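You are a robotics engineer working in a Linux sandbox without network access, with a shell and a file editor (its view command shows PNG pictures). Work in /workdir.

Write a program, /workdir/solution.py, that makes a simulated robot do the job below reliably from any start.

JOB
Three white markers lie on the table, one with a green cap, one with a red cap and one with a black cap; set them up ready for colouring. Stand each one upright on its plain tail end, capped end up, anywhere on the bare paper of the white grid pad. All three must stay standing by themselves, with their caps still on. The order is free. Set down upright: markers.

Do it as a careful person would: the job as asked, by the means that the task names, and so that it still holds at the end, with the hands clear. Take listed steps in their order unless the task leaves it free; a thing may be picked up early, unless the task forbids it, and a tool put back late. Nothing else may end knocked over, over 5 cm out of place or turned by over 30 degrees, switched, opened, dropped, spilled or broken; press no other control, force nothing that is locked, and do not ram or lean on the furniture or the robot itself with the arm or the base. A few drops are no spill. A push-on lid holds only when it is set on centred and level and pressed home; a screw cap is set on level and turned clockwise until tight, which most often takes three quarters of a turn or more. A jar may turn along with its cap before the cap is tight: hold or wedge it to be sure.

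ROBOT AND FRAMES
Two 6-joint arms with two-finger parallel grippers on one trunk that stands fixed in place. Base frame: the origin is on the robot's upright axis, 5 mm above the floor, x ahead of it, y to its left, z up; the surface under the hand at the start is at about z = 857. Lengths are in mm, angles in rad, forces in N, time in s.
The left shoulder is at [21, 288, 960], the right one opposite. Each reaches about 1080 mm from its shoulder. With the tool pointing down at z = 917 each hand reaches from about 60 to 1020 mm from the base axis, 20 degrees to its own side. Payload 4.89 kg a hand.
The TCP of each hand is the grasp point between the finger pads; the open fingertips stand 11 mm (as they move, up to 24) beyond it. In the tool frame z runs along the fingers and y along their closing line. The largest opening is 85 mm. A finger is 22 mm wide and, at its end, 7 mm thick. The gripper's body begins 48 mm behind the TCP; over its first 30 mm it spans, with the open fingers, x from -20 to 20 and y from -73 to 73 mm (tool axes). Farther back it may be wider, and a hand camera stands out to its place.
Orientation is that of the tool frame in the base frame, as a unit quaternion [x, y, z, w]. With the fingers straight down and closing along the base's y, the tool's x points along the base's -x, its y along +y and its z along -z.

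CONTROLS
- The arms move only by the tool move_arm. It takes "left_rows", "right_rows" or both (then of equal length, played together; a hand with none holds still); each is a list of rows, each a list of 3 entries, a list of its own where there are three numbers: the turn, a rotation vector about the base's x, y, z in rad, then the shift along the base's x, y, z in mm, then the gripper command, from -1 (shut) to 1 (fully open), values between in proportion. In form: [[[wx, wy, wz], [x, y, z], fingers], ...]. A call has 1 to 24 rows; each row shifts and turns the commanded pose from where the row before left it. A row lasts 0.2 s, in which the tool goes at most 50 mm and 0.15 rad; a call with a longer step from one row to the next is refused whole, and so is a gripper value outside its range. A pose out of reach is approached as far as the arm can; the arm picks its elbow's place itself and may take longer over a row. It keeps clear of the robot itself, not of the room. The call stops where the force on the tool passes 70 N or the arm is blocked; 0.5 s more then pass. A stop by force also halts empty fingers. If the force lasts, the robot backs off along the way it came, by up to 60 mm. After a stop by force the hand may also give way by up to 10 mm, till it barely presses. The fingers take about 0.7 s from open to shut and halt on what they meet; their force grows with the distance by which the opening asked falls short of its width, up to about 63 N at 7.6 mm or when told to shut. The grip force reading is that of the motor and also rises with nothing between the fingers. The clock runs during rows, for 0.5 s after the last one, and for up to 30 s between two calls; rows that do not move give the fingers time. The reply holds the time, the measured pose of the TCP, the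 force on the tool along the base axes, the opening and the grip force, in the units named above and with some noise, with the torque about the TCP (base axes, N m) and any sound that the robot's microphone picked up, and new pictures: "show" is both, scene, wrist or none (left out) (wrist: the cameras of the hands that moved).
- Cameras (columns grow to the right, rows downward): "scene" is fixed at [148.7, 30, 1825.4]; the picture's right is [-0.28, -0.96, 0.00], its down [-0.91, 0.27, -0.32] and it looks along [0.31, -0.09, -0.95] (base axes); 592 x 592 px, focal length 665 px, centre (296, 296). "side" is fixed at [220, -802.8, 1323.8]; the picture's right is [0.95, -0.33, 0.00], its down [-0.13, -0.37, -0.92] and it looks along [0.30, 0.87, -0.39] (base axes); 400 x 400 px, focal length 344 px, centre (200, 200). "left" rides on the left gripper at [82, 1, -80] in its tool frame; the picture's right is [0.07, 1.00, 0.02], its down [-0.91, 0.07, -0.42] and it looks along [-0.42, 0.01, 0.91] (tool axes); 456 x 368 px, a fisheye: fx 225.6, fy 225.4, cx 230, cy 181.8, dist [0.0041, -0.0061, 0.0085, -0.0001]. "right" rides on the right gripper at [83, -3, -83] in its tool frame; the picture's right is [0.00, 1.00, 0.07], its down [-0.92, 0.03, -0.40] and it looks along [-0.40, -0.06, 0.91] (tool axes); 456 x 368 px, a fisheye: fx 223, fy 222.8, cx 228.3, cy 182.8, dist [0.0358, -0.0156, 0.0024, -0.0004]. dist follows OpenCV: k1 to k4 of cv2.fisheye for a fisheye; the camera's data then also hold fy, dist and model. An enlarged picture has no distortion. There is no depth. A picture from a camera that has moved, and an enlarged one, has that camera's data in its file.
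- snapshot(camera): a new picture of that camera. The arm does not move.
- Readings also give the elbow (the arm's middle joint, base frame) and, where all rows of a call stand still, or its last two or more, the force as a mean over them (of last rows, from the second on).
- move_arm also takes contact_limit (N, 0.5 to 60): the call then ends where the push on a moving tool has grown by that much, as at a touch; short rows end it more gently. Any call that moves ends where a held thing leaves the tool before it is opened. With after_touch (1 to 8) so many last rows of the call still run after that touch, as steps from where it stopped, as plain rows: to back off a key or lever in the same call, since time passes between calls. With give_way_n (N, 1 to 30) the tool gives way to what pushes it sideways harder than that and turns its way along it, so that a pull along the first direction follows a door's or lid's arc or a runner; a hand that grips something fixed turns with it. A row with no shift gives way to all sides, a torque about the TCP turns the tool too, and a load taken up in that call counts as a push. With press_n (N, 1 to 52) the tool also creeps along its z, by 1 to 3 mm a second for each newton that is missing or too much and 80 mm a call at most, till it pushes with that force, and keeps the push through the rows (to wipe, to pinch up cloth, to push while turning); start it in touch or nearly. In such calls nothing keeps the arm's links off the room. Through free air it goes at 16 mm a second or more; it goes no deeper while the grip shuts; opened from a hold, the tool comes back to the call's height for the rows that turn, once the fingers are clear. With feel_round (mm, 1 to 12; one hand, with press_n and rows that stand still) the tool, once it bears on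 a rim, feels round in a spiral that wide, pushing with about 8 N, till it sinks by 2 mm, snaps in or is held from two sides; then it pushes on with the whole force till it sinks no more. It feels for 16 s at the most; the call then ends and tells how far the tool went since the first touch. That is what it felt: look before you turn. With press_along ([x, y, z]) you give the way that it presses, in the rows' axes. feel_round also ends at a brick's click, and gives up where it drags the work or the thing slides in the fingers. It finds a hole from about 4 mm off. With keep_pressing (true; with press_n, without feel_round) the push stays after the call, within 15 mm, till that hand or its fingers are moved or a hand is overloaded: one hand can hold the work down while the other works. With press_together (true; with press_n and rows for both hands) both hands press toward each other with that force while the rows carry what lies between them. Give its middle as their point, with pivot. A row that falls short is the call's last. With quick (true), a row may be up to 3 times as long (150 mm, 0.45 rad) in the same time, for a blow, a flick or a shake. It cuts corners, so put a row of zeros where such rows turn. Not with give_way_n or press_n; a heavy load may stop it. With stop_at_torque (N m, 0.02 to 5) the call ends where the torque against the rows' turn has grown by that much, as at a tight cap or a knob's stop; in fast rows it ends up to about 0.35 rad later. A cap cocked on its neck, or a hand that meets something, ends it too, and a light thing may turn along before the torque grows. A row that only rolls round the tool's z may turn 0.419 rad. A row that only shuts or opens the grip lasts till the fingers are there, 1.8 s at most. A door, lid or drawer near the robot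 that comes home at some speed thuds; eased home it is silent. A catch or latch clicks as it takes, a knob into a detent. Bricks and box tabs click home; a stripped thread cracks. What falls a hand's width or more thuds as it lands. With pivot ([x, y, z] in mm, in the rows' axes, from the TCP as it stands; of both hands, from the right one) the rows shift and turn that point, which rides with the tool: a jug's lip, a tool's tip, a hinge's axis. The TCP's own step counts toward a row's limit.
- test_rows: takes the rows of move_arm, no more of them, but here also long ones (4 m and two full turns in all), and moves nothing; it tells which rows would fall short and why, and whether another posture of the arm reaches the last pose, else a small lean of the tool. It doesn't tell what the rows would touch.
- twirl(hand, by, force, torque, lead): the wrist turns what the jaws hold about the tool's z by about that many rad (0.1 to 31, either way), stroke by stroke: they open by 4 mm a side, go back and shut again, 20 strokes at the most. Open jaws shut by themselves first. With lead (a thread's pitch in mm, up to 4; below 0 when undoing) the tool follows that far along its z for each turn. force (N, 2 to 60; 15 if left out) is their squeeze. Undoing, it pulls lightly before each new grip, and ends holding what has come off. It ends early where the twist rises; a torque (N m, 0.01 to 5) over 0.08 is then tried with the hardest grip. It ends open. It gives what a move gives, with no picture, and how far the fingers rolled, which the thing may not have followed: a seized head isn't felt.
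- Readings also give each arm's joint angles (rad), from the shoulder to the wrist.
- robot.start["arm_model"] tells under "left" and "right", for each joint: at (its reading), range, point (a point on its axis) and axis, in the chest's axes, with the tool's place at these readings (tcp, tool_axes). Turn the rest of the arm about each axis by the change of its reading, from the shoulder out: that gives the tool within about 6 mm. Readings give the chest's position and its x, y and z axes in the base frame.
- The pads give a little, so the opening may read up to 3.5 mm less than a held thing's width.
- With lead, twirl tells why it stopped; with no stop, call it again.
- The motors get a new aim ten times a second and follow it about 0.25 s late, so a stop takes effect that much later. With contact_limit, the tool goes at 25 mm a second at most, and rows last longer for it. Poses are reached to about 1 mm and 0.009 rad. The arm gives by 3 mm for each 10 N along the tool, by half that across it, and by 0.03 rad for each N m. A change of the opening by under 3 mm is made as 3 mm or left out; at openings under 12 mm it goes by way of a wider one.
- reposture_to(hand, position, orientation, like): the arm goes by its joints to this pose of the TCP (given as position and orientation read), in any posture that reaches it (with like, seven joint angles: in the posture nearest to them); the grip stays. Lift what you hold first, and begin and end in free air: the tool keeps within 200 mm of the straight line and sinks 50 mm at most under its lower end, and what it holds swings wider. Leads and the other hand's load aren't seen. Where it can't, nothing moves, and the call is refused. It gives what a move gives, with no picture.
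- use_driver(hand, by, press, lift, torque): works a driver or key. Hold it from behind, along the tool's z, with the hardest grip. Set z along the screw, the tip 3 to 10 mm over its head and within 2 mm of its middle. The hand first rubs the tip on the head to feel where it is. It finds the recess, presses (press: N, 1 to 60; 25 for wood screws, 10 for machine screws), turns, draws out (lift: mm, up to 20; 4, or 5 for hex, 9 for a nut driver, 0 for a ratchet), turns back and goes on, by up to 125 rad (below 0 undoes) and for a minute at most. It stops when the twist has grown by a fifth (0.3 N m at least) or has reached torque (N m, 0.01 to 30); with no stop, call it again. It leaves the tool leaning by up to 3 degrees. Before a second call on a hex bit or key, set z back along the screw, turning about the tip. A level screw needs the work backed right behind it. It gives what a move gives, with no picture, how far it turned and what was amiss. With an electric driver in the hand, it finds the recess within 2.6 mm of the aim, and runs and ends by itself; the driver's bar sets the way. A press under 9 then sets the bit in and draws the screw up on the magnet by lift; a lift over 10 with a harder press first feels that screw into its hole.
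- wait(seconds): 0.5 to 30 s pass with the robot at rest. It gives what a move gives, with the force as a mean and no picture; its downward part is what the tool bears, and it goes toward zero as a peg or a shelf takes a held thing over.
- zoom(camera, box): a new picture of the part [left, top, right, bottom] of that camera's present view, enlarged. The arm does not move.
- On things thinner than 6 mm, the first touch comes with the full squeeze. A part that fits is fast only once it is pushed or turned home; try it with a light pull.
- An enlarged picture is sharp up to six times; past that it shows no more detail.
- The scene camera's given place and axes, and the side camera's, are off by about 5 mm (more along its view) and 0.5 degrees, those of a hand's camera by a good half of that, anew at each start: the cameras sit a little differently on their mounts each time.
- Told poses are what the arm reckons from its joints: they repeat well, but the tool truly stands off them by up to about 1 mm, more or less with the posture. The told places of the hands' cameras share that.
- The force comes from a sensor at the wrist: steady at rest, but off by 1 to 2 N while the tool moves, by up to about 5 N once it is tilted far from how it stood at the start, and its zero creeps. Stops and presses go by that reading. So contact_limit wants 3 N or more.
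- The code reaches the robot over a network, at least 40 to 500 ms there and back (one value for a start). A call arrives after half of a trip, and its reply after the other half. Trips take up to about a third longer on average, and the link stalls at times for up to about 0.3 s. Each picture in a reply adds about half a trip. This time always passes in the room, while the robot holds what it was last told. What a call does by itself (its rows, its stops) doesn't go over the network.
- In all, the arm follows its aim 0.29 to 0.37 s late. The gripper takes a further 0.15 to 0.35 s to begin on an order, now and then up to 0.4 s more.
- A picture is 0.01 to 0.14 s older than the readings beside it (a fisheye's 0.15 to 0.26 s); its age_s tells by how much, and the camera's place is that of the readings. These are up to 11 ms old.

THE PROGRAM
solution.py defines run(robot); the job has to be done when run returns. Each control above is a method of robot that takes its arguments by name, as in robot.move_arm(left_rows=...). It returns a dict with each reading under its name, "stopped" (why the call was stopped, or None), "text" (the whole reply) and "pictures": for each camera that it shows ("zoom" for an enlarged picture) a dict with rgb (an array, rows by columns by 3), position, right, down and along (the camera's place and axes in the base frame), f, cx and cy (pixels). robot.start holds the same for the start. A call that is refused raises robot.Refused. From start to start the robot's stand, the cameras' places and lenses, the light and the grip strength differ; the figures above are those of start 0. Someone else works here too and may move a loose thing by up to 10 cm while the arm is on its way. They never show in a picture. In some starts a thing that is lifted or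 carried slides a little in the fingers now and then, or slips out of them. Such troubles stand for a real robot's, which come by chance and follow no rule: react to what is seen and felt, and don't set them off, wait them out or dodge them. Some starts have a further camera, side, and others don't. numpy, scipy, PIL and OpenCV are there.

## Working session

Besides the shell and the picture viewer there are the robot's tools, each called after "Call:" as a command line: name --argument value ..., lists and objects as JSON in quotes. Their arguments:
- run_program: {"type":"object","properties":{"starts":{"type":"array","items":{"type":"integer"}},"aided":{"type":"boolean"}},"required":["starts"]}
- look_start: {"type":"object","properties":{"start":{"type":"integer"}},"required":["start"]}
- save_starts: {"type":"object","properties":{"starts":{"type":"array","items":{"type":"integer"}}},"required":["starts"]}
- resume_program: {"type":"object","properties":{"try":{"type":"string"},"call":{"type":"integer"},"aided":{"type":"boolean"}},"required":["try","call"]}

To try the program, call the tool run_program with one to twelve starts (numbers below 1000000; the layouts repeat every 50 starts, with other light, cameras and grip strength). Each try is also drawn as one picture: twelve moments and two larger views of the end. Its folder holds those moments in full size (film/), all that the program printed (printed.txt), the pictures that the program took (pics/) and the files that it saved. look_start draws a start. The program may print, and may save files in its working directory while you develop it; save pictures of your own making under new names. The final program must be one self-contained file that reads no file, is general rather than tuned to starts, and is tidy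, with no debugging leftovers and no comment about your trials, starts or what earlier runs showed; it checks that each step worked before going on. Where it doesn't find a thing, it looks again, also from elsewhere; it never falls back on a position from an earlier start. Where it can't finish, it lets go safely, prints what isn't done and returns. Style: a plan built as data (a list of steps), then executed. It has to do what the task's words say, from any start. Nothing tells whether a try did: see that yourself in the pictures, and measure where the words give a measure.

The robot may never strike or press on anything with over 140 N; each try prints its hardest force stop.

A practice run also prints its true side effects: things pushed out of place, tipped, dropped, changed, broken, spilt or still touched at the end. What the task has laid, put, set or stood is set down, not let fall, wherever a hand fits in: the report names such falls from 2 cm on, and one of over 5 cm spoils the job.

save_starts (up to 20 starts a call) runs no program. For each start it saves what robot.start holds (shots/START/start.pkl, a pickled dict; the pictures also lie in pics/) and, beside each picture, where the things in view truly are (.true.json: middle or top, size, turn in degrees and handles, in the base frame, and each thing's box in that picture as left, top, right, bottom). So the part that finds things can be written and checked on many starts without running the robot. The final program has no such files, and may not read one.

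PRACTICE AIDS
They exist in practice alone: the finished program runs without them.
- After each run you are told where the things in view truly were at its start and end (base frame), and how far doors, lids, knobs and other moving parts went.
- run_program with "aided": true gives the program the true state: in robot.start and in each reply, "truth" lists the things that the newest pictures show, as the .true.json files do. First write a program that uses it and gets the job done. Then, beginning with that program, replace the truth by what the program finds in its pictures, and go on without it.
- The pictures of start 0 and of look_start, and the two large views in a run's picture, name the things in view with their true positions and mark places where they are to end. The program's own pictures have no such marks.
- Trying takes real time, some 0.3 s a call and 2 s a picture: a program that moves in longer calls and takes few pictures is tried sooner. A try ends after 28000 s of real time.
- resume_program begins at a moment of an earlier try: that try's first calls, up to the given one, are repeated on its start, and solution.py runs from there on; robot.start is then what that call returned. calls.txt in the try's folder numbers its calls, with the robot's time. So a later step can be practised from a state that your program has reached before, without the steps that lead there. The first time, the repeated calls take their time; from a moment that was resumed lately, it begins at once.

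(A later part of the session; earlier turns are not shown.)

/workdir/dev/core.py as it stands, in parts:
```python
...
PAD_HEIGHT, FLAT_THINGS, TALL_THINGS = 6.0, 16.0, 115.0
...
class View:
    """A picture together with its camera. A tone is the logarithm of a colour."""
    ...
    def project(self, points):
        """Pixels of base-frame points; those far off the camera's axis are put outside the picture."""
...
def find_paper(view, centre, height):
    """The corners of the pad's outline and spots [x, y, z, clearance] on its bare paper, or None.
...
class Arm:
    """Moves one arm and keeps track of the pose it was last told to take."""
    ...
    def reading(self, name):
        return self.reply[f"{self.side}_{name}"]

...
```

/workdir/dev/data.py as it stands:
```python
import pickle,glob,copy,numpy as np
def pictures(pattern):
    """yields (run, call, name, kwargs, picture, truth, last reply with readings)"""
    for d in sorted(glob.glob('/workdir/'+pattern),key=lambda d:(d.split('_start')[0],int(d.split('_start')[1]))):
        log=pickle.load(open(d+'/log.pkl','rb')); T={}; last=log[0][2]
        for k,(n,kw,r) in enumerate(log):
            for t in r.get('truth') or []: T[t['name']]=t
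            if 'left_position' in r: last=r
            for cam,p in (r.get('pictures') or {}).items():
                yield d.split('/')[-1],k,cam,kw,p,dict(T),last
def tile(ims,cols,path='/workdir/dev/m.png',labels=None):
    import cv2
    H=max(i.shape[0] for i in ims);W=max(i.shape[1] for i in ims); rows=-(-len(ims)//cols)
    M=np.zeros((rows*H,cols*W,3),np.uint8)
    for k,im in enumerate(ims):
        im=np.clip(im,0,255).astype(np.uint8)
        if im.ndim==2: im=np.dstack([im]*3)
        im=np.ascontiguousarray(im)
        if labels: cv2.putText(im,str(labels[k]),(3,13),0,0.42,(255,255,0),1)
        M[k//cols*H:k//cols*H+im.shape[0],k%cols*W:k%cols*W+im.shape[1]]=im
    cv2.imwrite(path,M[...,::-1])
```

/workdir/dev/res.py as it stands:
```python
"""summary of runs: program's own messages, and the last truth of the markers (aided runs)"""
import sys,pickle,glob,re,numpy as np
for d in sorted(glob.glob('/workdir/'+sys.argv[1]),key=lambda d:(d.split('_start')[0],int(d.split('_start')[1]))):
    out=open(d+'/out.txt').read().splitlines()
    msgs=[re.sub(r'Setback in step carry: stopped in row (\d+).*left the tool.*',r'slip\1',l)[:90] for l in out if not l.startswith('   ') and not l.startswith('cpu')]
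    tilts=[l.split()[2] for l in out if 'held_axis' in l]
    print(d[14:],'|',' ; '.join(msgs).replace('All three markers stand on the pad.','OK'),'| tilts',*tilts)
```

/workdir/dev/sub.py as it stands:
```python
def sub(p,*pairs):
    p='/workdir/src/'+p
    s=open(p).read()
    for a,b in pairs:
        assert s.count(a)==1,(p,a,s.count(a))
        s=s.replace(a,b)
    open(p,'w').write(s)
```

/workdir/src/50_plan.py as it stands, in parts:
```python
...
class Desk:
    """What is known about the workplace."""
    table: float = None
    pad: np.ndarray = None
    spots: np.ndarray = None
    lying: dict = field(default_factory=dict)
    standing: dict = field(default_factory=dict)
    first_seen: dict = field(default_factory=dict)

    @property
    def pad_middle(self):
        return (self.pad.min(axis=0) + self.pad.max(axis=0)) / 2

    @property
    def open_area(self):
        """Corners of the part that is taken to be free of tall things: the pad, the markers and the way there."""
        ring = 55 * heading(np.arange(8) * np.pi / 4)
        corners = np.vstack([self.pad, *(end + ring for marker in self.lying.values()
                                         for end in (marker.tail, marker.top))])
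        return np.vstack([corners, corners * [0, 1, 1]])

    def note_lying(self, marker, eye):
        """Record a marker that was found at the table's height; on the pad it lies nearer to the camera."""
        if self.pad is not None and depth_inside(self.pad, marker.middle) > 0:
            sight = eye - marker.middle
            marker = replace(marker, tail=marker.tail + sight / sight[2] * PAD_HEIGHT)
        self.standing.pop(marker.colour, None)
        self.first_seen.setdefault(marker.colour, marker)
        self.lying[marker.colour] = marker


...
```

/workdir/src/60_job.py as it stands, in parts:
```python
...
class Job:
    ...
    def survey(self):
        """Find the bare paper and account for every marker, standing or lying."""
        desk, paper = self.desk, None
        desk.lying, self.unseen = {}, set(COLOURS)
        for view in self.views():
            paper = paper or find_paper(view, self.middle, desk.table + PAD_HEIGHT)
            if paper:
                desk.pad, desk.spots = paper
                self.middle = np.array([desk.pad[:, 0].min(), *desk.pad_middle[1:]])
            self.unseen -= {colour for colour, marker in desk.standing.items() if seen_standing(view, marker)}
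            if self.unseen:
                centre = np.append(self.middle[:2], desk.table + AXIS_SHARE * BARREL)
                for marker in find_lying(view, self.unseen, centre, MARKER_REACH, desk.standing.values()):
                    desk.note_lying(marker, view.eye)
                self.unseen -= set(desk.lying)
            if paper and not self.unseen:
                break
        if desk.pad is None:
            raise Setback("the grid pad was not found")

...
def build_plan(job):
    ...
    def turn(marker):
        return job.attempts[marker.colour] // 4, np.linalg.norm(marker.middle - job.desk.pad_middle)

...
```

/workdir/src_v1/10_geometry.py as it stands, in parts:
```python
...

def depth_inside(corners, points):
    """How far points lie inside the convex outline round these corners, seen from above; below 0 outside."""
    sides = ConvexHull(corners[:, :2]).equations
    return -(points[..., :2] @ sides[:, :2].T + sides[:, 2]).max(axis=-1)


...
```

Call:
run_program --starts '[7015,7117,7219,7323,7424,7529,7631,7736]'

```text
start 7015: the program ran to its end; ended at 197 s after 92 calls; force stops 0; side effects: none; picture: runs/016_start7015/film.png
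truly, at the start (base frame, mm): green marker middle [378.0, -94.0, 768.0], turned 81.0 degrees; grid paper pad middle [646.0, 85.0, 766.0], turned -84.0 degrees; red marker middle [382.0, 199.0, 768.0], turned -98.0 degrees; black marker middle [393.0, 45.0, 768.0], turned -102.0 degrees; tea stamp case spine middle [699.0, 295.0, 775.0], turned to -0.0 degrees (shut 0.0, open 90.0); tea stamp case sleeve middle [706.0, 231.0, 782.0], turned to -0.0 degrees (shut 0.0, open 5.0); tea stamp case lid middle [707.0, 226.0, 780.0], turned to -0.0 degrees (shut 0.0, open 90.0); round greeting stamp middle [631.0, -333.0, 769.0], turned 96.0 degrees; green marker cap middle [432.0, -106.0, 768.0], turned 84.0 degrees; tea stamp case middle [706.0, 230.0, 771.0], turned -84.0 degrees; garden stamp case middle [562.0, 458.0, 767.0], turned -82.0 degrees; stamp positioner lid middle [629.0, -348.0, 773.0], turned to -0.0 degrees (shut 0.0, open 174.0); stamp positioner middle [637.0, -347.0, 767.0], turned -84.0 degrees; month stamp case spine middle [730.0, 5.0, 775.0], turned to -0.0 degrees (shut 0.0, open 90.0); garden stamp case spine middle [552.0, 531.0, 765.0], turned to 90.0 degrees (shut 0.0, open 90.0); moth stamp middle [725.0, 489.0, 765.0], turned -86.0 degrees
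truly, at the end (base frame, mm): green marker middle [579.0, -91.0, 831.0], turned -42.0 degrees; grid paper pad middle [646.0, 85.0, 766.0], turned -84.0 degrees; red marker middle [542.0, 231.0, 831.0], turned -75.0 degrees; black marker middle [570.0, 39.0, 831.0], turned -154.0 degrees; red marker cap middle [543.0, 231.0, 887.0], turned -75.0 degrees; garden stamp case middle [562.0, 458.0, 767.0], turned -82.0 degrees; garden stamp case spine middle [552.0, 531.0, 765.0], turned to 90.0 degrees (shut 0.0, open 90.0); red ink pad lid middle [607.0, -503.0, 776.0], turned to -0.0 degrees (shut 0.0, open 118.0); red ink pad middle [608.0, -503.0, 768.0], turned -74.0 degrees; stamp positioner lid middle [629.0, -348.0, 773.0], turned to -0.0 degrees (shut 0.0, open 174.0); round greeting stamp middle [631.0, -333.0, 769.0], turned 96.0 degrees; stamp positioner middle [637.0, -347.0, 767.0], turned -84.0 degrees; garden stamp case sleeve middle [543.0, 603.0, 764.0], turned to -0.0 degrees (shut 0.0, open 5.0); garden stamp case lid middle [542.0, 608.0, 766.0], turned to 90.0 degrees (shut 0.0, open 90.0); desk mat middle [667.0, 544.0, 763.0], turned -84.0 degrees; black ink cube lid middle [720.0, -471.0, 779.0], turned -79.0 degrees
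truly, parts that move: tea stamp case spine turns from 0 (shut) to 90 (open) degrees: -0 at the start, -0 to -0 on the way, -0 at the end; tea stamp case sleeve turns from 0 (shut) to 5 (open) degrees: -0 at the start, -0 to -0 on the way, -0 at the end; tea stamp case lid turns from 0 (shut) to 90 (open) degrees: -0 at the start, -0 to -0 on the way, -0 at the end; stamp positioner lid turns from 0 (shut) to 174 (open) degrees: -0 at the start, -0 to -0 on the way, -0 at the end; month stamp case spine turns from 0 (shut) to 90 (open) degrees: -0 at the start, -0 to -0 on the way, -0 at the end; garden stamp case spine turns from 0 (shut) to 90 (open) degrees: 90 at the start, 90 to 90 on the way, 90 at the end; garden stamp case sleeve turns from 0 (shut) to 5 (open) degrees: -0 at the start, -0 to -0 on the way, -0 at the end; garden stamp case lid turns from 0 (shut) to 90 (open) degrees: 90 at the start, 90 to 90 on the way, 90 at the end
Setback in step carry: stopped in row 9 (right hand): the held thing left the tool; the commanded pose is now the measured one
All three markers stand on the pad.

start 7117: the program ran to its end; ended at 435 s after 196 calls; force stops 0; side effects: none; picture: runs/016_start7117/film.png
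truly, at the start (base frame, mm): green marker middle [497.0, 160.0, 849.0], turned 75.0 degrees; grid paper pad middle [760.0, 4.0, 846.0], turned -96.0 degrees; red marker middle [460.0, -161.0, 849.0], turned -101.0 degrees; black marker middle [483.0, -9.0, 849.0], turned -82.0 degrees; green marker cap middle [555.0, 141.0, 849.0], turned 79.0 degrees; tumbler middle [566.0, 427.0, 893.0], turned -158.0 degrees; black marker cap middle [423.0, -15.0, 849.0], turned -78.0 degrees; month stamp case spine middle [832.0, -102.0, 857.0], turned to -0.0 degrees (shut 0.0, open 90.0); red marker cap middle [401.0, -146.0, 849.0], turned -98.0 degrees; round greeting stamp middle [645.0, -441.0, 850.0], turned 84.0 degrees; stamp positioner lid middle [639.0, -457.0, 854.0], turned to -0.0 degrees (shut 0.0, open 174.0); stamp positioner middle [648.0, -458.0, 848.0], turned -96.0 degrees; sailboat stamp middle [830.0, -31.0, 860.0], turned 43.0 degrees; apple stamp middle [870.0, -74.0, 860.0], turned 43.0 degrees; garden stamp case middle [760.0, 424.0, 848.0], turned -95.0 degrees; season stamp sheet middle [884.0, -55.0, 861.0], turned 43.0 degrees
truly, at the end (base frame, mm): green marker middle [688.0, 180.0, 919.0], turned 30.0 degrees; grid paper pad middle [760.0, 4.0, 846.0], turned -96.0 degrees; red marker middle [637.0, -173.0, 919.0], turned -138.0 degrees; black marker middle [666.0, 19.0, 919.0], turned -61.0 degrees; tumbler middle [566.0, 427.0, 893.0], turned -158.0 degrees; stamp positioner lid middle [639.0, -457.0, 854.0], turned to -0.0 degrees (shut 0.0, open 174.0); red marker cap middle [637.0, -173.0, 979.0], turned -138.0 degrees; round greeting stamp middle [645.0, -441.0, 850.0], turned 84.0 degrees; stamp positioner middle [648.0, -458.0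, 848.0], turned -96.0 degrees; red ink pad lid middle [578.0, -617.0, 858.0], turned to -0.0 degrees (shut 0.0, open 118.0); green marker cap middle [688.0, 180.0, 979.0], turned 30.0 degrees; red ink pad middle [579.0, -617.0, 849.0], turned -86.0 degrees; garden stamp case middle [760.0, 424.0, 848.0], turned -95.0 degrees; garden stamp case spine middle [766.0, 505.0, 846.0], turned to 90.0 degrees (shut 0.0, open 90.0); black ink cube lid middle [752.0, -588.0, 861.0], turned -107.0 degrees; purple ink cube lid middle [712.0, -653.0, 861.0], turned -113.0 degrees
truly, parts that move: month stamp case spine turns from 0 (shut) to 90 (open) degrees: -0 at the start, -0 to -0 on the way, -0 at the end; stamp positioner lid turns from 0 (shut) to 174 (open) degrees: -0 at the start, -0 to -0 on the way, -0 at the end; garden stamp case spine turns from 0 (shut) to 90 (open) degrees: 90 at the start, 90 to 90 on the way, 90 at the end; red ink pad lid turns from 0 (shut) to 118 (open) degrees: -0 at the start, -0 to -0 on the way, -0 at the end; tea stamp case lid turns from 0 (shut) to 90 (open) degrees: -0 at the start, -0 to -0 on the way, -0 at the end; tea stamp case sleeve turns from 0 (shut) to 5 (open) degrees: -0 at the start, -0 to -0 on the way, -0 at the end; tea stamp case spine turns from 0 (shut) to 90 (open) degrees: -0 at the start, -0 to -0 on the way, -0 at the end
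Setback in step carry: stopped in row 5 (left hand): the held thing left the tool; the commanded pose is now the measured one
Setback in step carry: stopped in row 10 (left hand): the held thing left the tool; the commanded pose is now the measured one
Setback in step carry: stopped in row 7 (left hand): the held thing left the tool; the commanded pose is now the measured one
Setback in step carry: stopped in row 4 (right hand): the held thing left the tool; the commanded pose is now the measured one
Setback in step carry: stopped in row 8 (right hand): the held thing left the tool; the commanded pose is now the measured one
Setback in step carry: stopped in row 1 (left hand): the held thing left the tool; the commanded pose is now the measured one
Setback in step carry: stopped in row 5 (right hand): the held thing left the tool; the commanded pose is now the measured one
All three markers stand on the pad.

start 7219: the program ran to its end; ended at 149 s after 76 calls; force stops 0; side effects: none; picture: runs/016_start7219/film.png
truly, at the start (base frame, mm): green marker middle [380.0, -251.0, 764.0], turned 65.0 degrees; grid paper pad middle [690.0, -77.0, 761.0], turned -95.0 degrees; red marker middle [417.0, 74.0, 764.0], turned 81.0 degrees; black marker middle [396.0, -57.0, 764.0], turned 103.0 degrees; tea stamp case sleeve middle [786.0, 69.0, 778.0], turned to -0.0 degrees (shut 0.0, open 5.0); tea stamp case lid middle [786.0, 64.0, 776.0], turned to -0.0 degrees (shut 0.0, open 90.0); tea stamp case spine middle [792.0, 140.0, 771.0], turned to -0.0 degrees (shut 0.0, open 90.0); tea stamp case middle [786.0, 68.0, 767.0], turned -95.0 degrees; round greeting stamp middle [585.0, -529.0, 765.0], turned 85.0 degrees; stamp positioner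 lid middle [580.0, -545.0, 769.0], turned to -0.0 degrees (shut 0.0, open 174.0); stamp positioner middle [588.0, -545.0, 763.0], turned -95.0 degrees; red marker cap middle [476.0, 61.0, 764.0], turned 83.0 degrees; garden stamp case middle [678.0, 347.0, 763.0], turned -93.0 degrees; test print card middle [778.0, -561.0, 757.0], its own corners [[701.0, -523.0, 757.0], [724.0, -628.0, 757.0], [854.0, -600.0, 757.0], [832.0, -495.0, 757.0]], 100% lying open; gift tag stamp middle [796.0, -81.0, 768.0], turned -136.0 degrees; sailboat stamp middle [761.0, -110.0, 774.0], turned 44.0 degrees
truly, at the end (base frame, mm): green marker middle [591.0, -215.0, 833.0], turned -28.0 degrees; grid paper pad middle [690.0, -77.0, 761.0], turned -95.0 degrees; red marker middle [604.0, 100.0, 833.0], turned 31.0 degrees; black marker middle [596.0, -71.0, 833.0], turned 1.0 degrees; tumbler middle [486.0, 449.0, 802.0], turned 123.0 degrees; green marker cap middle [591.0, -215.0, 894.0], turned -28.0 degrees; stamp positioner lid middle [580.0, -545.0, 769.0], turned to -0.0 degrees (shut 0.0, open 174.0); round greeting stamp middle [585.0, -529.0, 765.0], turned 85.0 degrees; stamp positioner middle [588.0, -545.0, 763.0], turned -95.0 degrees; garden stamp case spine middle [682.0, 429.0, 760.0], turned to 90.0 degrees (shut 0.0, open 90.0); garden stamp case middle [678.0, 347.0, 763.0], turned -93.0 degrees; garden stamp case lid middle [687.0, 514.0, 762.0], turned to 90.0 degrees (shut 0.0, open 90.0); red marker cap middle [604.0, 100.0, 894.0], turned 31.0 degrees; garden stamp case sleeve middle [687.0, 509.0, 759.0], turned to -0.0 degrees (shut 0.0, open 5.0); black marker cap middle [596.0, -71.0, 894.0], turned 1.0 degrees; red ink pad lid middle [524.0, -707.0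, 773.0], turned to -0.0 degrees (shut 0.0, open 118.0)
truly, parts that move: tea stamp case sleeve turns from 0 (shut) to 5 (open) degrees: -0 at the start, -0 to -0 on the way, -0 at the end; tea stamp case lid turns from 0 (shut) to 90 (open) degrees: -0 at the start, -0 to -0 on the way, -0 at the end; tea stamp case spine turns from 0 (shut) to 90 (open) degrees: -0 at the start, -0 to -0 on the way, -0 at the end; stamp positioner lid turns from 0 (shut) to 174 (open) degrees: -0 at the start, -0 to -0 on the way, -0 at the end; red ink pad lid turns from 0 (shut) to 118 (open) degrees: -0 at the start, -0 to -0 on the way, -0 at the end; garden stamp case spine turns from 0 (shut) to 90 (open) degrees: 90 at the start, 90 to 90 on the way, 90 at the end; garden stamp case lid turns from 0 (shut) to 90 (open) degrees: 90 at the start, 90 to 90 on the way, 90 at the end; garden stamp case sleeve turns from 0 (shut) to 5 (open) degrees: -0 at the start, -0 to -0 on the way, -0 at the end
All three markers stand on the pad.

start 7323: the program ran to its end; ended at 157 s after 76 calls; force stops 0; side effects: none; picture: runs/016_start7323/film.png
truly, at the start (base frame, mm): green marker middle [440.0, -167.0, 888.0], turned 69.0 degrees; grid paper pad middle [756.0, 14.0, 885.0], turned -95.0 degrees; red marker middle [462.0, 5.0, 888.0], turned 84.0 degrees; black marker middle [482.0, 165.0, 888.0], turned 103.0 degrees; black marker cap middle [543.0, 175.0, 887.0], turned 106.0 degrees; tumbler middle [548.0, 374.0, 933.0], turned -145.0 degrees; green marker cap middle [496.0, -193.0, 887.0], turned 72.0 degrees; red marker cap middle [523.0, -6.0, 887.0], turned 87.0 degrees; tea stamp case sleeve middle [854.0, 160.0, 903.0], turned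 to -0.0 degrees (shut 0.0, open 5.0); tea stamp case lid middle [854.0, 155.0, 900.0], turned to -0.0 degrees (shut 0.0, open 90.0); tea stamp case middle [854.0, 159.0, 891.0], turned -95.0 degrees; tea stamp case spine middle [861.0, 232.0, 895.0], turned to -0.0 degrees (shut 0.0, open 90.0); garden stamp case middle [747.0, 441.0, 886.0], turned -94.0 degrees; round greeting stamp middle [648.0, -441.0, 888.0], turned 85.0 degrees; sailboat stamp middle [828.0, -20.0, 898.0], turned 44.0 degrees; stamp positioner lid middle [643.0, -457.0, 892.0], turned to -0.0 degrees (shut 0.0, open 174.0)
truly, at the end (base frame, mm): green marker middle [636.0, -164.0, 958.0], turned -29.0 degrees; grid paper pad middle [756.0, 14.0, 885.0], turned -95.0 degrees; red marker middle [660.0, -2.0, 958.0], turned 0.0 degrees; black marker middle [662.0, 154.0, 958.0], turned 31.0 degrees; tumbler middle [548.0, 374.0, 933.0], turned -145.0 degrees; stamp positioner lid middle [643.0, -457.0, 892.0], turned to -0.0 degrees (shut 0.0, open 174.0); round greeting stamp middle [648.0, -441.0, 888.0], turned 85.0 degrees; green marker cap middle [636.0, -164.0, 1020.0], turned -29.0 degrees; stamp positioner middle [651.0, -458.0, 886.0], turned -95.0 degrees; black marker cap middle [662.0, 154.0, 1020.0], turned 31.0 degrees; red ink pad lid middle [596.0, -621.0, 896.0], turned to -0.0 degrees (shut 0.0, open 118.0); red ink pad middle [597.0, -621.0, 887.0], turned -95.0 degrees; garden stamp case middle [747.0, 441.0, 886.0], turned -94.0 degrees; garden stamp case spine middle [752.0, 523.0, 884.0], turned to 90.0 degrees (shut 0.0, open 90.0)
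truly, parts that move: tea stamp case sleeve turns from 0 (shut) to 5 (open) degrees: -0 at the start, -0 to -0 on the way, -0 at the end; tea stamp case lid turns from 0 (shut) to 90 (open) degrees: -0 at the start, -0 to -0 on the way, -0 at the end; tea stamp case spine turns from 0 (shut) to 90 (open) degrees: -0 at the start, -0 to -0 on the way, -0 at the end; stamp positioner lid turns from 0 (shut) to 174 (open) degrees: -0 at the start, -0 to -0 on the way, -0 at the end; month stamp case spine turns from 0 (shut) to 90 (open) degrees: -0 at the start, -0 to -0 on the way, -0 at the end; garden stamp case spine turns from 0 (shut) to 90 (open) degrees: 90 at the start, 90 to 90 on the way, 90 at the end; red ink pad lid turns from 0 (shut) to 118 (open) degrees: -0 at the start, -0 to -0 on the way, -0 at the end; month stamp case sleeve turns from 0 (shut) to 5 (open) degrees: 0 at the start, 0 to 0 on the way, 0 at the end
All three markers stand on the pad.

start 7424: the program ran to its end; ended at 148 s after 74 calls; force stops 0; side effects: none; picture: runs/016_start7424/film.png
truly, at the start (base frame, mm): green marker middle [484.0, -144.0, 866.0], turned 98.0 degrees; grid paper pad middle [774.0, 12.0, 864.0], turned -92.0 degrees; red marker middle [503.0, 155.0, 866.0], turned 70.0 degrees; black marker middle [482.0, 17.0, 866.0], turned 95.0 degrees; tumbler middle [546.0, 393.0, 912.0], turned -28.0 degrees; red marker cap middle [559.0, 132.0, 866.0], turned 73.0 degrees; round greeting stamp middle [690.0, -439.0, 867.0], turned 88.0 degrees; stamp positioner lid middle [685.0, -454.0, 871.0], turned to -0.0 degrees (shut 0.0, open 174.0); green marker cap middle [544.0, -139.0, 866.0], turned 101.0 degrees; stamp positioner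 middle [694.0, -455.0, 865.0], turned -92.0 degrees; black marker cap middle [542.0, 20.0, 866.0], turned 98.0 degrees; garden stamp case middle [744.0, 429.0, 865.0], turned -91.0 degrees; red ink pad lid middle [639.0, -618.0, 875.0], turned to -0.0 degrees (shut 0.0, open 118.0); month stamp case spine middle [852.0, -89.0, 874.0], turned to -0.0 degrees (shut 0.0, open 90.0); red ink pad middle [641.0, -618.0, 866.0], turned -89.0 degrees; test print card middle [881.0, -462.0, 859.0], its own corners [[804.0, -428.0, 859.0], [831.0, -530.0, 859.0], [959.0, -497.0, 859.0], [932.0, -395.0, 859.0]], 100% lying open
truly, at the end (base frame, mm): green marker middle [662.0, -147.0, 936.0], turned -14.0 degrees; grid paper pad middle [774.0, 12.0, 864.0], turned -92.0 degrees; red marker middle [681.0, 188.0, 935.0], turned 30.0 degrees; black marker middle [679.0, 15.0, 935.0], turned 0.0 degrees; tumbler middle [546.0, 393.0, 912.0], turned -28.0 degrees; red marker cap middle [681.0, 188.0, 996.0], turned 30.0 degrees; stamp positioner lid middle [685.0, -454.0, 871.0], turned to -0.0 degrees (shut 0.0, open 174.0); round greeting stamp middle [690.0, -439.0, 867.0], turned 88.0 degrees; stamp positioner middle [694.0, -455.0, 865.0], turned -92.0 degrees; green marker cap middle [662.0, -147.0, 996.0], turned -14.0 degrees; red ink pad lid middle [639.0, -618.0, 875.0], turned to -0.0 degrees (shut 0.0, open 118.0); red ink pad middle [641.0, -618.0, 866.0], turned -89.0 degrees; garden stamp case middle [744.0, 429.0, 865.0], turned -91.0 degrees; garden stamp case spine middle [745.0, 510.0, 863.0], turned to 90.0 degrees (shut 0.0, open 90.0)
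truly, parts that move: stamp positioner lid turns from 0 (shut) to 174 (open) degrees: -0 at the start, -0 to -0 on the way, -0 at the end; red ink pad lid turns from 0 (shut) to 118 (open) degrees: -0 at the start, -0 to -0 on the way, -0 at the end; month stamp case spine turns from 0 (shut) to 90 (open) degrees: -0 at the start, -0 to -0 on the way, -0 at the end; garden stamp case spine turns from 0 (shut) to 90 (open) degrees: 90 at the start, 90 to 90 on the way, 90 at the end; tea stamp case lid turns from 0 (shut) to 90 (open) degrees: -0 at the start, -0 to -0 on the way, -0 at the end; tea stamp case sleeve turns from 0 (shut) to 5 (open) degrees: -0 at the start, -0 to -0 on the way, -0 at the end; tea stamp case spine turns from 0 (shut) to 90 (open) degrees: -0 at the start, -0 to -0 on the way, -0 at the end
All three markers stand on the pad.

start 7529: the program ran to its end; ended at 163 s after 77 calls; force stops 0; side effects: none; picture: runs/016_start7529/film.png
truly, at the start (base frame, mm): green marker middle [476.0, 121.0, 831.0], turned -98.0 degrees; grid paper pad middle [740.0, -8.0, 828.0], turned -93.0 degrees; red marker middle [461.0, -6.0, 831.0], turned 90.0 degrees; black marker middle [461.0, -140.0, 831.0], turned -92.0 degrees; tumbler middle [532.0, 388.0, 873.0], turned 20.0 degrees; garden stamp case middle [717.0, 398.0, 830.0], turned -92.0 degrees; tea stamp case spine middle [833.0, 203.0, 838.0], turned to -0.0 degrees (shut 0.0, open 90.0); garden stamp case spine middle [719.0, 476.0, 827.0], turned to 90.0 degrees (shut 0.0, open 90.0); tea stamp case sleeve middle [829.0, 134.0, 845.0], turned to -0.0 degrees (shut 0.0, open 5.0); tea stamp case lid middle [828.0, 129.0, 843.0], turned to -0.0 degrees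 (shut 0.0, open 90.0); tea stamp case middle [829.0, 133.0, 834.0], turned -93.0 degrees; desk mat middle [842.0, 469.0, 825.0], turned -93.0 degrees; moth stamp middle [893.0, 402.0, 828.0], turned -95.0 degrees; green marker cap middle [418.0, 133.0, 831.0], turned -95.0 degrees; black marker cap middle [403.0, -135.0, 831.0], turned -89.0 degrees; garden stamp case sleeve middle [722.0, 554.0, 826.0], turned to -0.0 degrees (shut 0.0, open 5.0)
truly, at the end (base frame, mm): green marker middle [661.0, 170.0, 898.0], turned 46.0 degrees; grid paper pad middle [740.0, -8.0, 828.0], turned -93.0 degrees; red marker middle [651.0, -5.0, 898.0], turned 0.0 degrees; black marker middle [631.0, -165.0, 898.0], turned -30.0 degrees; tumbler middle [532.0, 388.0, 873.0], turned 20.0 degrees; stamp positioner lid middle [648.0, -460.0, 835.0], turned to -0.0 degrees (shut 0.0, open 174.0); black marker cap middle [631.0, -165.0, 956.0], turned -30.0 degrees; round greeting stamp middle [653.0, -445.0, 831.0], turned 87.0 degrees; stamp positioner middle [656.0, -461.0, 829.0], turned -93.0 degrees; green marker cap middle [661.0, 170.0, 956.0], turned 46.0 degrees; red ink pad lid middle [601.0, -620.0, 839.0], turned to -0.0 degrees (shut 0.0, open 118.0); red ink pad middle [603.0, -620.0, 831.0], turned -89.0 degrees; garden stamp case middle [717.0, 398.0, 830.0], turned -92.0 degrees; garden stamp case spine middle [719.0, 476.0, 827.0], turned to 90.0 degrees (shut 0.0, open 90.0); garden stamp case sleeve middle [722.0, 554.0, 826.0], turned to -0.0 degrees (shut 0.0, open 5.0); garden stamp case lid middle [722.0, 559.0, 828.0], turned to 90.0 degrees (shut 0.0, open 90.0)
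truly, parts that move: tea stamp case spine turns from 0 (shut) to 90 (open) degrees: -0 at the start, -0 to -0 on the way, -0 at the end; garden stamp case spine turns from 0 (shut) to 90 (open) degrees: 90 at the start, 90 to 90 on the way, 90 at the end; tea stamp case sleeve turns from 0 (shut) to 5 (open) degrees: -0 at the start, -0 to -0 on the way, -0 at the end; tea stamp case lid turns from 0 (shut) to 90 (open) degrees: -0 at the start, -0 to -0 on the way, -0 at the end; garden stamp case sleeve turns from 0 (shut) to 5 (open) degrees: -0 at the start, -0 to -0 on the way, -0 at the end; stamp positioner lid turns from 0 (shut) to 174 (open) degrees: -0 at the start, -0 to -0 on the way, -0 at the end; garden stamp case lid turns from 0 (shut) to 90 (open) degrees: 90 at the start, 90 to 90 on the way, 90 at the end; red ink pad lid turns from 0 (shut) to 118 (open) degrees: -0 at the start, -0 to -0 on the way, -0 at the end
All three markers stand on the pad.

start 7631: the program ran to its end; ended at 161 s after 77 calls; force stops 0; side effects: none; picture: runs/016_start7631/film.png
truly, at the start (base frame, mm): green marker middle [337.0, 142.0, 711.0], turned -93.0 degrees; grid paper pad middle [594.0, 8.0, 708.0], turned -91.0 degrees; red marker middle [333.0, -146.0, 711.0], turned -98.0 degrees; black marker middle [339.0, 5.0, 711.0], turned 96.0 degrees; month stamp case spine middle [668.0, -81.0, 717.0], turned to -0.0 degrees (shut 0.0, open 90.0); season stamp sheet middle [710.0, -34.0, 721.0], turned 48.0 degrees; month stamp case middle [711.0, -33.0, 721.0], turned 48.0 degrees; moth stamp middle [721.0, 396.0, 708.0], turned -93.0 degrees; tea stamp case spine middle [672.0, 208.0, 717.0], turned to -0.0 degrees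 (shut 0.0, open 90.0); month stamp sheet middle [710.0, -34.0, 713.0], turned -132.0 degrees; test print card middle [704.0, -419.0, 705.0], its own corners [[633.0, -390.0, 705.0], [660.0, -482.0, 705.0], [775.0, -449.0, 705.0], [748.0, -357.0, 705.0]], 100% lying open; cardstock liner middle [710.0, -34.0, 711.0], turned -132.0 degrees; best-wishes stamp middle [766.0, 394.0, 708.0], turned -93.0 degrees; month stamp case sleeve middle [711.0, -33.0, 710.0], turned to 0.0 degrees (shut 0.0, open 5.0); month stamp case lid middle [714.0, -30.0, 712.0], turned to -0.0 degrees (shut 0.0, open 90.0); daisy stamp sheet middle [768.0, 394.0, 706.0], turned -93.0 degrees
truly, at the end (base frame, mm): green marker middle [505.0, 170.0, 773.0], turned 150.0 degrees; grid paper pad middle [594.0, 8.0, 708.0], turned -91.0 degrees; red marker middle [505.0, -150.0, 773.0], turned -149.0 degrees; black marker middle [515.0, 9.0, 773.0], turned 0.0 degrees; stamp positioner lid middle [526.0, -417.0, 715.0], turned to -0.0 degrees (shut 0.0, open 174.0); round greeting stamp middle [530.0, -403.0, 711.0], turned 89.0 degrees; stamp positioner middle [533.0, -417.0, 710.0], turned -91.0 degrees; green marker cap middle [505.0, 170.0, 828.0], turned 150.0 degrees; garden stamp case middle [557.0, 386.0, 710.0], turned -89.0 degrees; garden stamp case spine middle [556.0, 459.0, 707.0], turned to 90.0 degrees (shut 0.0, open 90.0); red ink pad lid middle [491.0, -567.0, 719.0], turned to -0.0 degrees (shut 0.0, open 118.0); red marker cap middle [505.0, -150.0, 828.0], turned -149.0 degrees; red ink pad middle [492.0, -567.0, 711.0], turned -82.0 degrees; garden stamp case lid middle [555.0, 536.0, 709.0], turned to 90.0 degrees (shut 0.0, open 90.0); garden stamp case sleeve middle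 [555.0, 531.0, 707.0], turned to -0.0 degrees (shut 0.0, open 5.0); black ink cube lid middle [621.0, -533.0, 721.0], turned -83.0 degrees
truly, parts that move: month stamp case spine turns from 0 (shut) to 90 (open) degrees: -0 at the start, -0 to -0 on the way, -0 at the end; tea stamp case spine turns from 0 (shut) to 90 (open) degrees: -0 at the start, -0 to -0 on the way, -0 at the end; month stamp case sleeve turns from 0 (shut) to 5 (open) degrees: 0 at the start, 0 to 0 on the way, 0 at the end; month stamp case lid turns from 0 (shut) to 90 (open) degrees: -0 at the start, -0 to -0 on the way, -0 at the end; stamp positioner lid turns from 0 (shut) to 174 (open) degrees: -0 at the start, -0 to -0 on the way, -0 at the end; garden stamp case spine turns from 0 (shut) to 90 (open) degrees: 90 at the start, 90 to 90 on the way, 90 at the end; red ink pad lid turns from 0 (shut) to 118 (open) degrees: -0 at the start, -0 to -0 on the way, -0 at the end; garden stamp case lid turns from 0 (shut) to 90 (open) degrees: 90 at the start, 90 to 90 on the way, 90 at the end
All three markers stand on the pad.

start 7736: the program ran to its end; ended at 158 s after 74 calls; force stops 0; side effects: none; picture: runs/016_start7736/film.png
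truly, at the start (base frame, mm): green marker middle [418.0, 177.0, 769.0], turned 86.0 degrees; grid paper pad middle [685.0, 9.0, 766.0], turned -95.0 degrees; red marker middle [393.0, -13.0, 769.0], turned 92.0 degrees; black marker middle [381.0, -137.0, 769.0], turned 97.0 degrees; green marker cap middle [477.0, 169.0, 769.0], turned 89.0 degrees; month stamp case spine middle [758.0, -95.0, 776.0], turned to -0.0 degrees (shut 0.0, open 90.0); black marker cap middle [440.0, -133.0, 769.0], turned 100.0 degrees; round greeting stamp middle [579.0, -434.0, 769.0], turned 85.0 degrees; stamp positioner lid middle [574.0, -449.0, 774.0], turned to -0.0 degrees (shut 0.0, open 174.0); season stamp sheet middle [808.0, -47.0, 780.0], turned 44.0 degrees; month stamp case middle [809.0, -46.0, 780.0], turned 44.0 degrees; stamp positioner middle [582.0, -450.0, 768.0], turned -95.0 degrees; month stamp sheet middle [808.0, -47.0, 771.0], turned -136.0 degrees; cardstock liner middle [808.0, -47.0, 769.0], turned -136.0 degrees; month stamp case sleeve middle [809.0, -46.0, 768.0], turned to 0.0 degrees (shut 0.0, open 5.0); month stamp case lid middle [812.0, -43.0, 771.0], turned to -0.0 degrees (shut 0.0, open 90.0)
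truly, at the end (base frame, mm): green marker middle [597.0, 152.0, 837.0], turned 0.0 degrees; grid paper pad middle [685.0, 9.0, 766.0], turned -95.0 degrees; red marker middle [587.0, -7.0, 837.0], turned 1.0 degrees; black marker middle [563.0, -152.0, 837.0], turned -15.0 degrees; tumbler middle [487.0, 529.0, 808.0], turned -71.0 degrees; stamp positioner lid middle [574.0, -449.0, 774.0], turned to -0.0 degrees (shut 0.0, open 174.0); round greeting stamp middle [579.0, -434.0, 769.0], turned 85.0 degrees; stamp positioner middle [582.0, -450.0, 768.0], turned -95.0 degrees; black marker cap middle [563.0, -152.0, 897.0], turned -15.0 degrees; green marker cap middle [597.0, 151.0, 897.0], turned 0.0 degrees; red ink pad lid middle [527.0, -612.0, 778.0], turned to -0.0 degrees (shut 0.0, open 118.0); red ink pad middle [528.0, -612.0, 769.0], turned -93.0 degrees; garden stamp case middle [677.0, 425.0, 768.0], turned -94.0 degrees; black ink cube lid middle [630.0, -598.0, 780.0], turned -92.0 degrees; garden stamp case spine middle [682.0, 505.0, 765.0], turned to 90.0 degrees (shut 0.0, open 90.0); black ink cube middle [630.0, -598.0, 771.0], turned -92.0 degrees
truly, parts that move: month stamp case spine turns from 0 (shut) to 90 (open) degrees: -0 at the start, -0 to -0 on the way, -0 at the end; stamp positioner lid turns from 0 (shut) to 174 (open) degrees: -0 at the start, -0 to -0 on the way, -0 at the end; month stamp case sleeve turns from 0 (shut) to 5 (open) degrees: 0 at the start, 0 to 0 on the way, 0 at the end; month stamp case lid turns from 0 (shut) to 90 (open) degrees: -0 at the start, -0 to -0 on the way, -0 at the end; garden stamp case spine turns from 0 (shut) to 90 (open) degrees: 90 at the start, 90 to 90 on the way, 90 at the end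; red ink pad lid turns from 0 (shut) to 118 (open) degrees: -0 at the start, -0 to -0 on the way, -0 at the end; garden stamp case sleeve turns from 0 (shut) to 5 (open) degrees: -0 at the start, -0 to -0 on the way, -0 at the end; tea stamp case sleeve turns from 0 (shut) to 5 (open) degrees: -0 at the start, -0 to -0 on the way, -0 at the end
All three markers stand on the pad.
```

```bash
cd /workdir; cat dev/slips.py; grep -v choose runs/015_start1718/out.txt | cut -c1-140; cd dev; python - <<'E'
from data import *
from core import *
ims=[];lab=[]
mid=None
for run,k,cam,kw,p,T,last in pictures('runs/015_start1718'):
    if cam in('left','right') and 'views' in kw.get('_stack',[]):
        v=View(p); c=np.array(T['grid paper pad']['centre']); f=find_paper(v,c-[160,0,0],c[2]+3)
        im=np.ascontiguousarray(p['rgb']).copy()
        if f:
            cv2.polylines(im,[v.project(f[0]).astype(np.int32)],True,(255,0,0),1)
            for q in v.project(f[1][:,:3]): cv2.circle(im,tuple(int(x) for x in q),1,(0,200,0),-1)
        ims.append(im);lab.append(k)
tile([cv2.resize(i,None,fx=.9,fy=.9) for i in ims[:6]],3,labels=lab)
E
```

```text
import sys,pickle,glob,numpy as np
for d in sorted(glob.glob('/workdir/'+sys.argv[1])):
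    log=pickle.load(open(d+'/log.pkl','rb')); last=log[0][2]; out=[]
    for k,(n,kw,r) in enumerate(log):
        if 'left_position' in r:
            for s in ('left','right'):
                if last[s+'_opening']>20 and r[s+'_opening']<20: out.append(f"{s[0]}{r[s+'_gripper_force']:.0f}"); t0=r['time']
            if 'left the tool' in (r.get('stopped') or ''): out[-1]+=f"X({r['time']-t0:.1f})"
            last=r
    print(d[14:],*out)
    find_table [751.04   0.95]
    find_offset [0. 0. 0.]
    find_paper None
    find_lying 
    find_paper 151
    find_lying g[492, -38, 758] a-3 L111 s2.47 | r[488, 116, 758] a9 L113 s2.61 | b[498, -141, 758] a-13 L113 s2.44
    find_lying g[490, -38, 758] a-2 L113 s2.56
    find_lying g[491, -38, 758] a-2 L113 s2.60
    held_axis tilt 0.5 open 15.6
    seen_standing ('green', True)
    find_paper None
    seen_standing ('green', False)
    find_lying 
    find_paper 51
    seen_standing ('green', True)
    find_lying r[488, 116, 760] a9 L111 s2.64 | b[499, -140, 760] a-13 L111 s2.44
    find_lying r[488, 116, 760] a9 L113 s2.72
    find_lying r[489, 116, 760] a9 L113 s2.71
    held_axis tilt 1.1 open 15.6
    seen_standing ('red', True)
    find_paper None
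    seen_standing ('green', False)
    seen_standing ('red', False)
    find_lying 
    find_paper 41
    seen_standing ('green', True)
    seen_standing ('red', True)
    find_lying b[500, -140, 759] a-13 L111 s2.37
    find_lying b[496, -142, 759] a-12 L113 s2.43
    find_lying b[496, -142, 759] a-13 L113 s2.42
    held_axis tilt 0.5 open 15.6
    seen_standing ('black', True)
    find_paper None
    seen_standing ('green', False)
    seen_standing ('red', False)
    seen_standing ('black', False)
    find_lying 
    find_paper None
    seen_standing ('green', True)
    seen_standing ('red', True)
    seen_standing ('black', True)
    find_paper 81
    seen_standing ('green', False)
    seen_standing ('red', True)
    seen_standing ('black', True)
Not done: the green marker stands off the pad; the red marker stands off the pad; the black marker stands off the pad
cpu 44.2
```

View /workdir/dev/m.png

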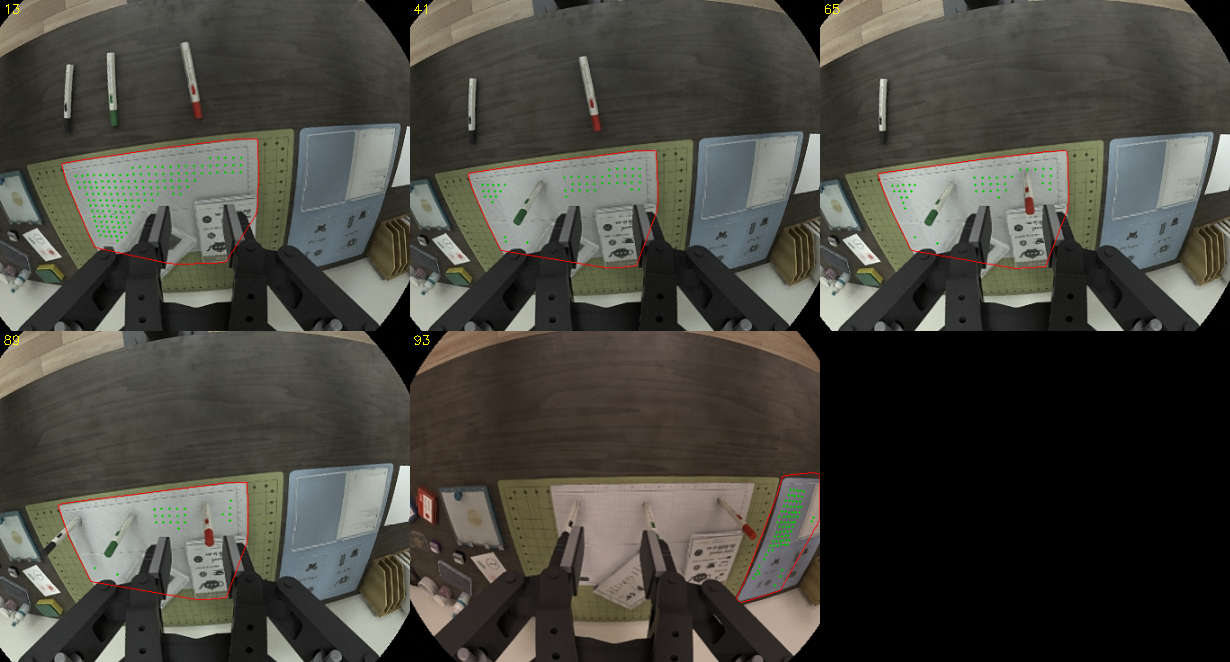

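```bash
cd /workdir/dev && python - <<'E'
from sub import sub
sub('10_geometry.py',
('''def depth_inside(''','''def middle_of(corners):
    return (corners.min(axis=0) + corners.max(axis=0)) / 2


def depth_inside('''))
sub('50_plan.py',
('''    @property
    def pad_middle(self):
        return (self.pad.min(axis=0) + self.pad.max(axis=0)) / 2

''',''),
('''    def note_lying(''','''    def note_paper(self, pad, spots):
        """Record the pad and its bare spots, unless it is too far off to be the known one; returns whether it did."""
        if self.pad is not None and depth_inside(self.pad, middle_of(pad)) < 0:
            return False
        self.pad, self.spots = pad, spots
        return True

    def note_lying('''))
sub('60_job.py',
('''        desk, paper = self.desk, None
''','''        desk, pad_seen = self.desk, False
'''),
('''            paper = paper or find_paper(view, self.middle, desk.table + PAD_HEIGHT)
            if paper:
                desk.pad, desk.spots = paper
                self.middle = np.array([desk.pad[:, 0].min(), *desk.pad_middle[1:]])
''','''            paper = None if pad_seen else find_paper(view, self.middle, desk.table + PAD_HEIGHT)
            if paper and desk.note_paper(*paper):
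                pad_seen = True
                self.middle = np.array([desk.pad[:, 0].min(), *middle_of(desk.pad)[1:]])
'''),
('''            if paper and not self.unseen:''','''            if pad_seen and not self.unseen:'''),
('''marker.middle - job.desk.pad_middle)''','''marker.middle - middle_of(job.desk.pad))'''))
E
cat > light.py <<'E'


# ---- dev: lighter squeeze
_set=Arm.set_fingers
def set_fingers(self,o): _set(self,13.0 if o==0 else o)
Arm.set_fingers=set_fingers
Arm.holding=property(lambda s: s.opening==13.0 and s.reading('opening')>13.8)
E
sh build.sh dev/light.py; python slips.py 'runs/01[01]*'
```

```text
010_start1012 l92 r91 l92
010_start1063 l94 r94 r94
010_start1114 l29X(1.9) l29 r29X(3.2) r29 l29
010_start6555 r82 l82 r82
010_start706 l38 r38 l38X(13.4) l38
010_start757 l58 l57 r58
010_start808 r68X(2.6) r69 r69 l69
010_start859 l73 r73 l73
010_start910 l78 r78 l78
010_start961 l78 r78 l78
011_start1165 r67 r66 l66 l66 r67
011_start1216 l35 l34 l35 r35
011_start1267 l24 l24 r24 r24 l24 r24
011_start1318 l26 l27X(2.3) l27X(2.2) r26X(1.5) r26X(2.2) r26 r27X(1.6) r27 l27
011_start1369 r25 r26 r26 r26
011_start1420 r93X(2.1) r93 r93X(1.5) r92 l92X(1.5) l92
011_start1471 l52 r52X(2.6) r51X(3.2) r52 l52 r52 r52 l51
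011_start1522 l92 r92 r92 l92 l92
```

Call:
run_program --starts '[7117]' --aided true

```text
start 7117: the program ran to its end; ended at 176 s after 76 calls; force stops 0; side effects: none; picture: runs/017_start7117/film.png
truly, at the start (base frame, mm): green marker middle [497.0, 160.0, 849.0], turned 75.0 degrees; grid paper pad middle [760.0, 4.0, 846.0], turned -96.0 degrees; red marker middle [460.0, -161.0, 849.0], turned -101.0 degrees; black marker middle [483.0, -9.0, 849.0], turned -82.0 degrees; green marker cap middle [555.0, 141.0, 849.0], turned 79.0 degrees; tumbler middle [566.0, 427.0, 893.0], turned -158.0 degrees; black marker cap middle [423.0, -15.0, 849.0], turned -78.0 degrees; month stamp case spine middle [832.0, -102.0, 857.0], turned to -0.0 degrees (shut 0.0, open 90.0); red marker cap middle [401.0, -146.0, 849.0], turned -98.0 degrees; round greeting stamp middle [645.0, -441.0, 850.0], turned 84.0 degrees; stamp positioner lid middle [639.0, -457.0, 854.0], turned to -0.0 degrees (shut 0.0, open 174.0); stamp positioner middle [648.0, -458.0, 848.0], turned -96.0 degrees; sailboat stamp middle [830.0, -31.0, 860.0], turned 43.0 degrees; apple stamp middle [870.0, -74.0, 860.0], turned 43.0 degrees; garden stamp case middle [760.0, 424.0, 848.0], turned -95.0 degrees; season stamp sheet middle [884.0, -55.0, 861.0], turned 43.0 degrees
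truly, at the end (base frame, mm): green marker middle [683.0, 147.0, 919.0], turned 0.0 degrees; grid paper pad middle [760.0, 4.0, 846.0], turned -96.0 degrees; red marker middle [636.0, -174.0, 919.0], turned -29.0 degrees; black marker middle [651.0, -47.0, 919.0], turned -123.0 degrees; tumbler middle [566.0, 427.0, 893.0], turned -158.0 degrees; stamp positioner lid middle [639.0, -457.0, 854.0], turned to -0.0 degrees (shut 0.0, open 174.0); red marker cap middle [636.0, -174.0, 979.0], turned -29.0 degrees; round greeting stamp middle [645.0, -441.0, 850.0], turned 84.0 degrees; stamp positioner middle [648.0, -458.0, 848.0], turned -96.0 degrees; red ink pad lid middle [578.0, -617.0, 858.0], turned to -0.0 degrees (shut 0.0, open 118.0); red ink pad middle [579.0, -617.0, 849.0], turned -86.0 degrees; green marker cap middle [683.0, 147.0, 979.0], turned 0.0 degrees; garden stamp case middle [760.0, 424.0, 848.0], turned -95.0 degrees; garden stamp case spine middle [766.0, 505.0, 846.0], turned to 90.0 degrees (shut 0.0, open 90.0); black ink cube lid middle [752.0, -588.0, 861.0], turned -107.0 degrees; purple ink cube lid middle [712.0, -653.0, 861.0], turned -113.0 degrees
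truly, parts that move: month stamp case spine turns from 0 (shut) to 90 (open) degrees: -0 at the start, -0 to -0 on the way, -0 at the end; stamp positioner lid turns from 0 (shut) to 174 (open) degrees: -0 at the start, -0 to -0 on the way, -0 at the end; garden stamp case spine turns from 0 (shut) to 90 (open) degrees: 90 at the start, 90 to 90 on the way, 90 at the end; red ink pad lid turns from 0 (shut) to 118 (open) degrees: -0 at the start, -0 to -0 on the way, -0 at the end; month stamp case sleeve turns from 0 (shut) to 5 (open) degrees: 0 at the start, 0 to 0 on the way, 0 at the end; tea stamp case lid turns from 0 (shut) to 90 (open) degrees: -0 at the start, -0 to -0 on the way, -0 at the end; tea stamp case sleeve turns from 0 (shut) to 5 (open) degrees: -0 at the start, -0 to -0 on the way, -0 at the end; tea stamp case spine turns from 0 (shut) to 90 (open) degrees: -0 at the start, -0 to -0 on the way, -0 at the end
```

```bash
cd /workdir/dev && python slips.py 'runs/017*'; python res.py 'runs/017*'; python slips.py 'runs/00[5-9]*' | grep X
```

```text
017_start7117 l18 r17 l17
017_start7117 | OK | tilts 1.4 0.9 0.7
005_start13 l70X(2.4) l71 r71 l71
005_start14 r55X(1.9) l55 r54 l55
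005_start8 r52 r52 l52X(2.3) l52
006_start11 l22 r23 l22X(1.9)
006_start19 r60X(2.3) r60 l59
006_start20 r91 r91X(1.4) l90
006_start22 l84 l84 l84X(6.5)
007_start27 l34X(2.4) l34 r34 l34X(2.0) l33
008_start28 l39 l39 r38 r39X(35.2) r39X(2.0) r39 r39X(2.2) r39
008_start29 r58 r59 l59X(2.1) l59X(1.9) l59X(3.7) l59
008_start32 l90X(2.8) l90 r90X(5.9) r90 l90
008_start33 l46 r46 l46X(2.5) r46
008_start38 l59X(1.4) l59X(1.5) l58X(2.0) l59 r58 l59 r58
009_start1050 r47 r47 l47X(1.9) l47
009_start28 l39X(4.5) l39X(1.6) r39 l39 r39
009_start5404 r40 r41X(4.0) r40 l41
```

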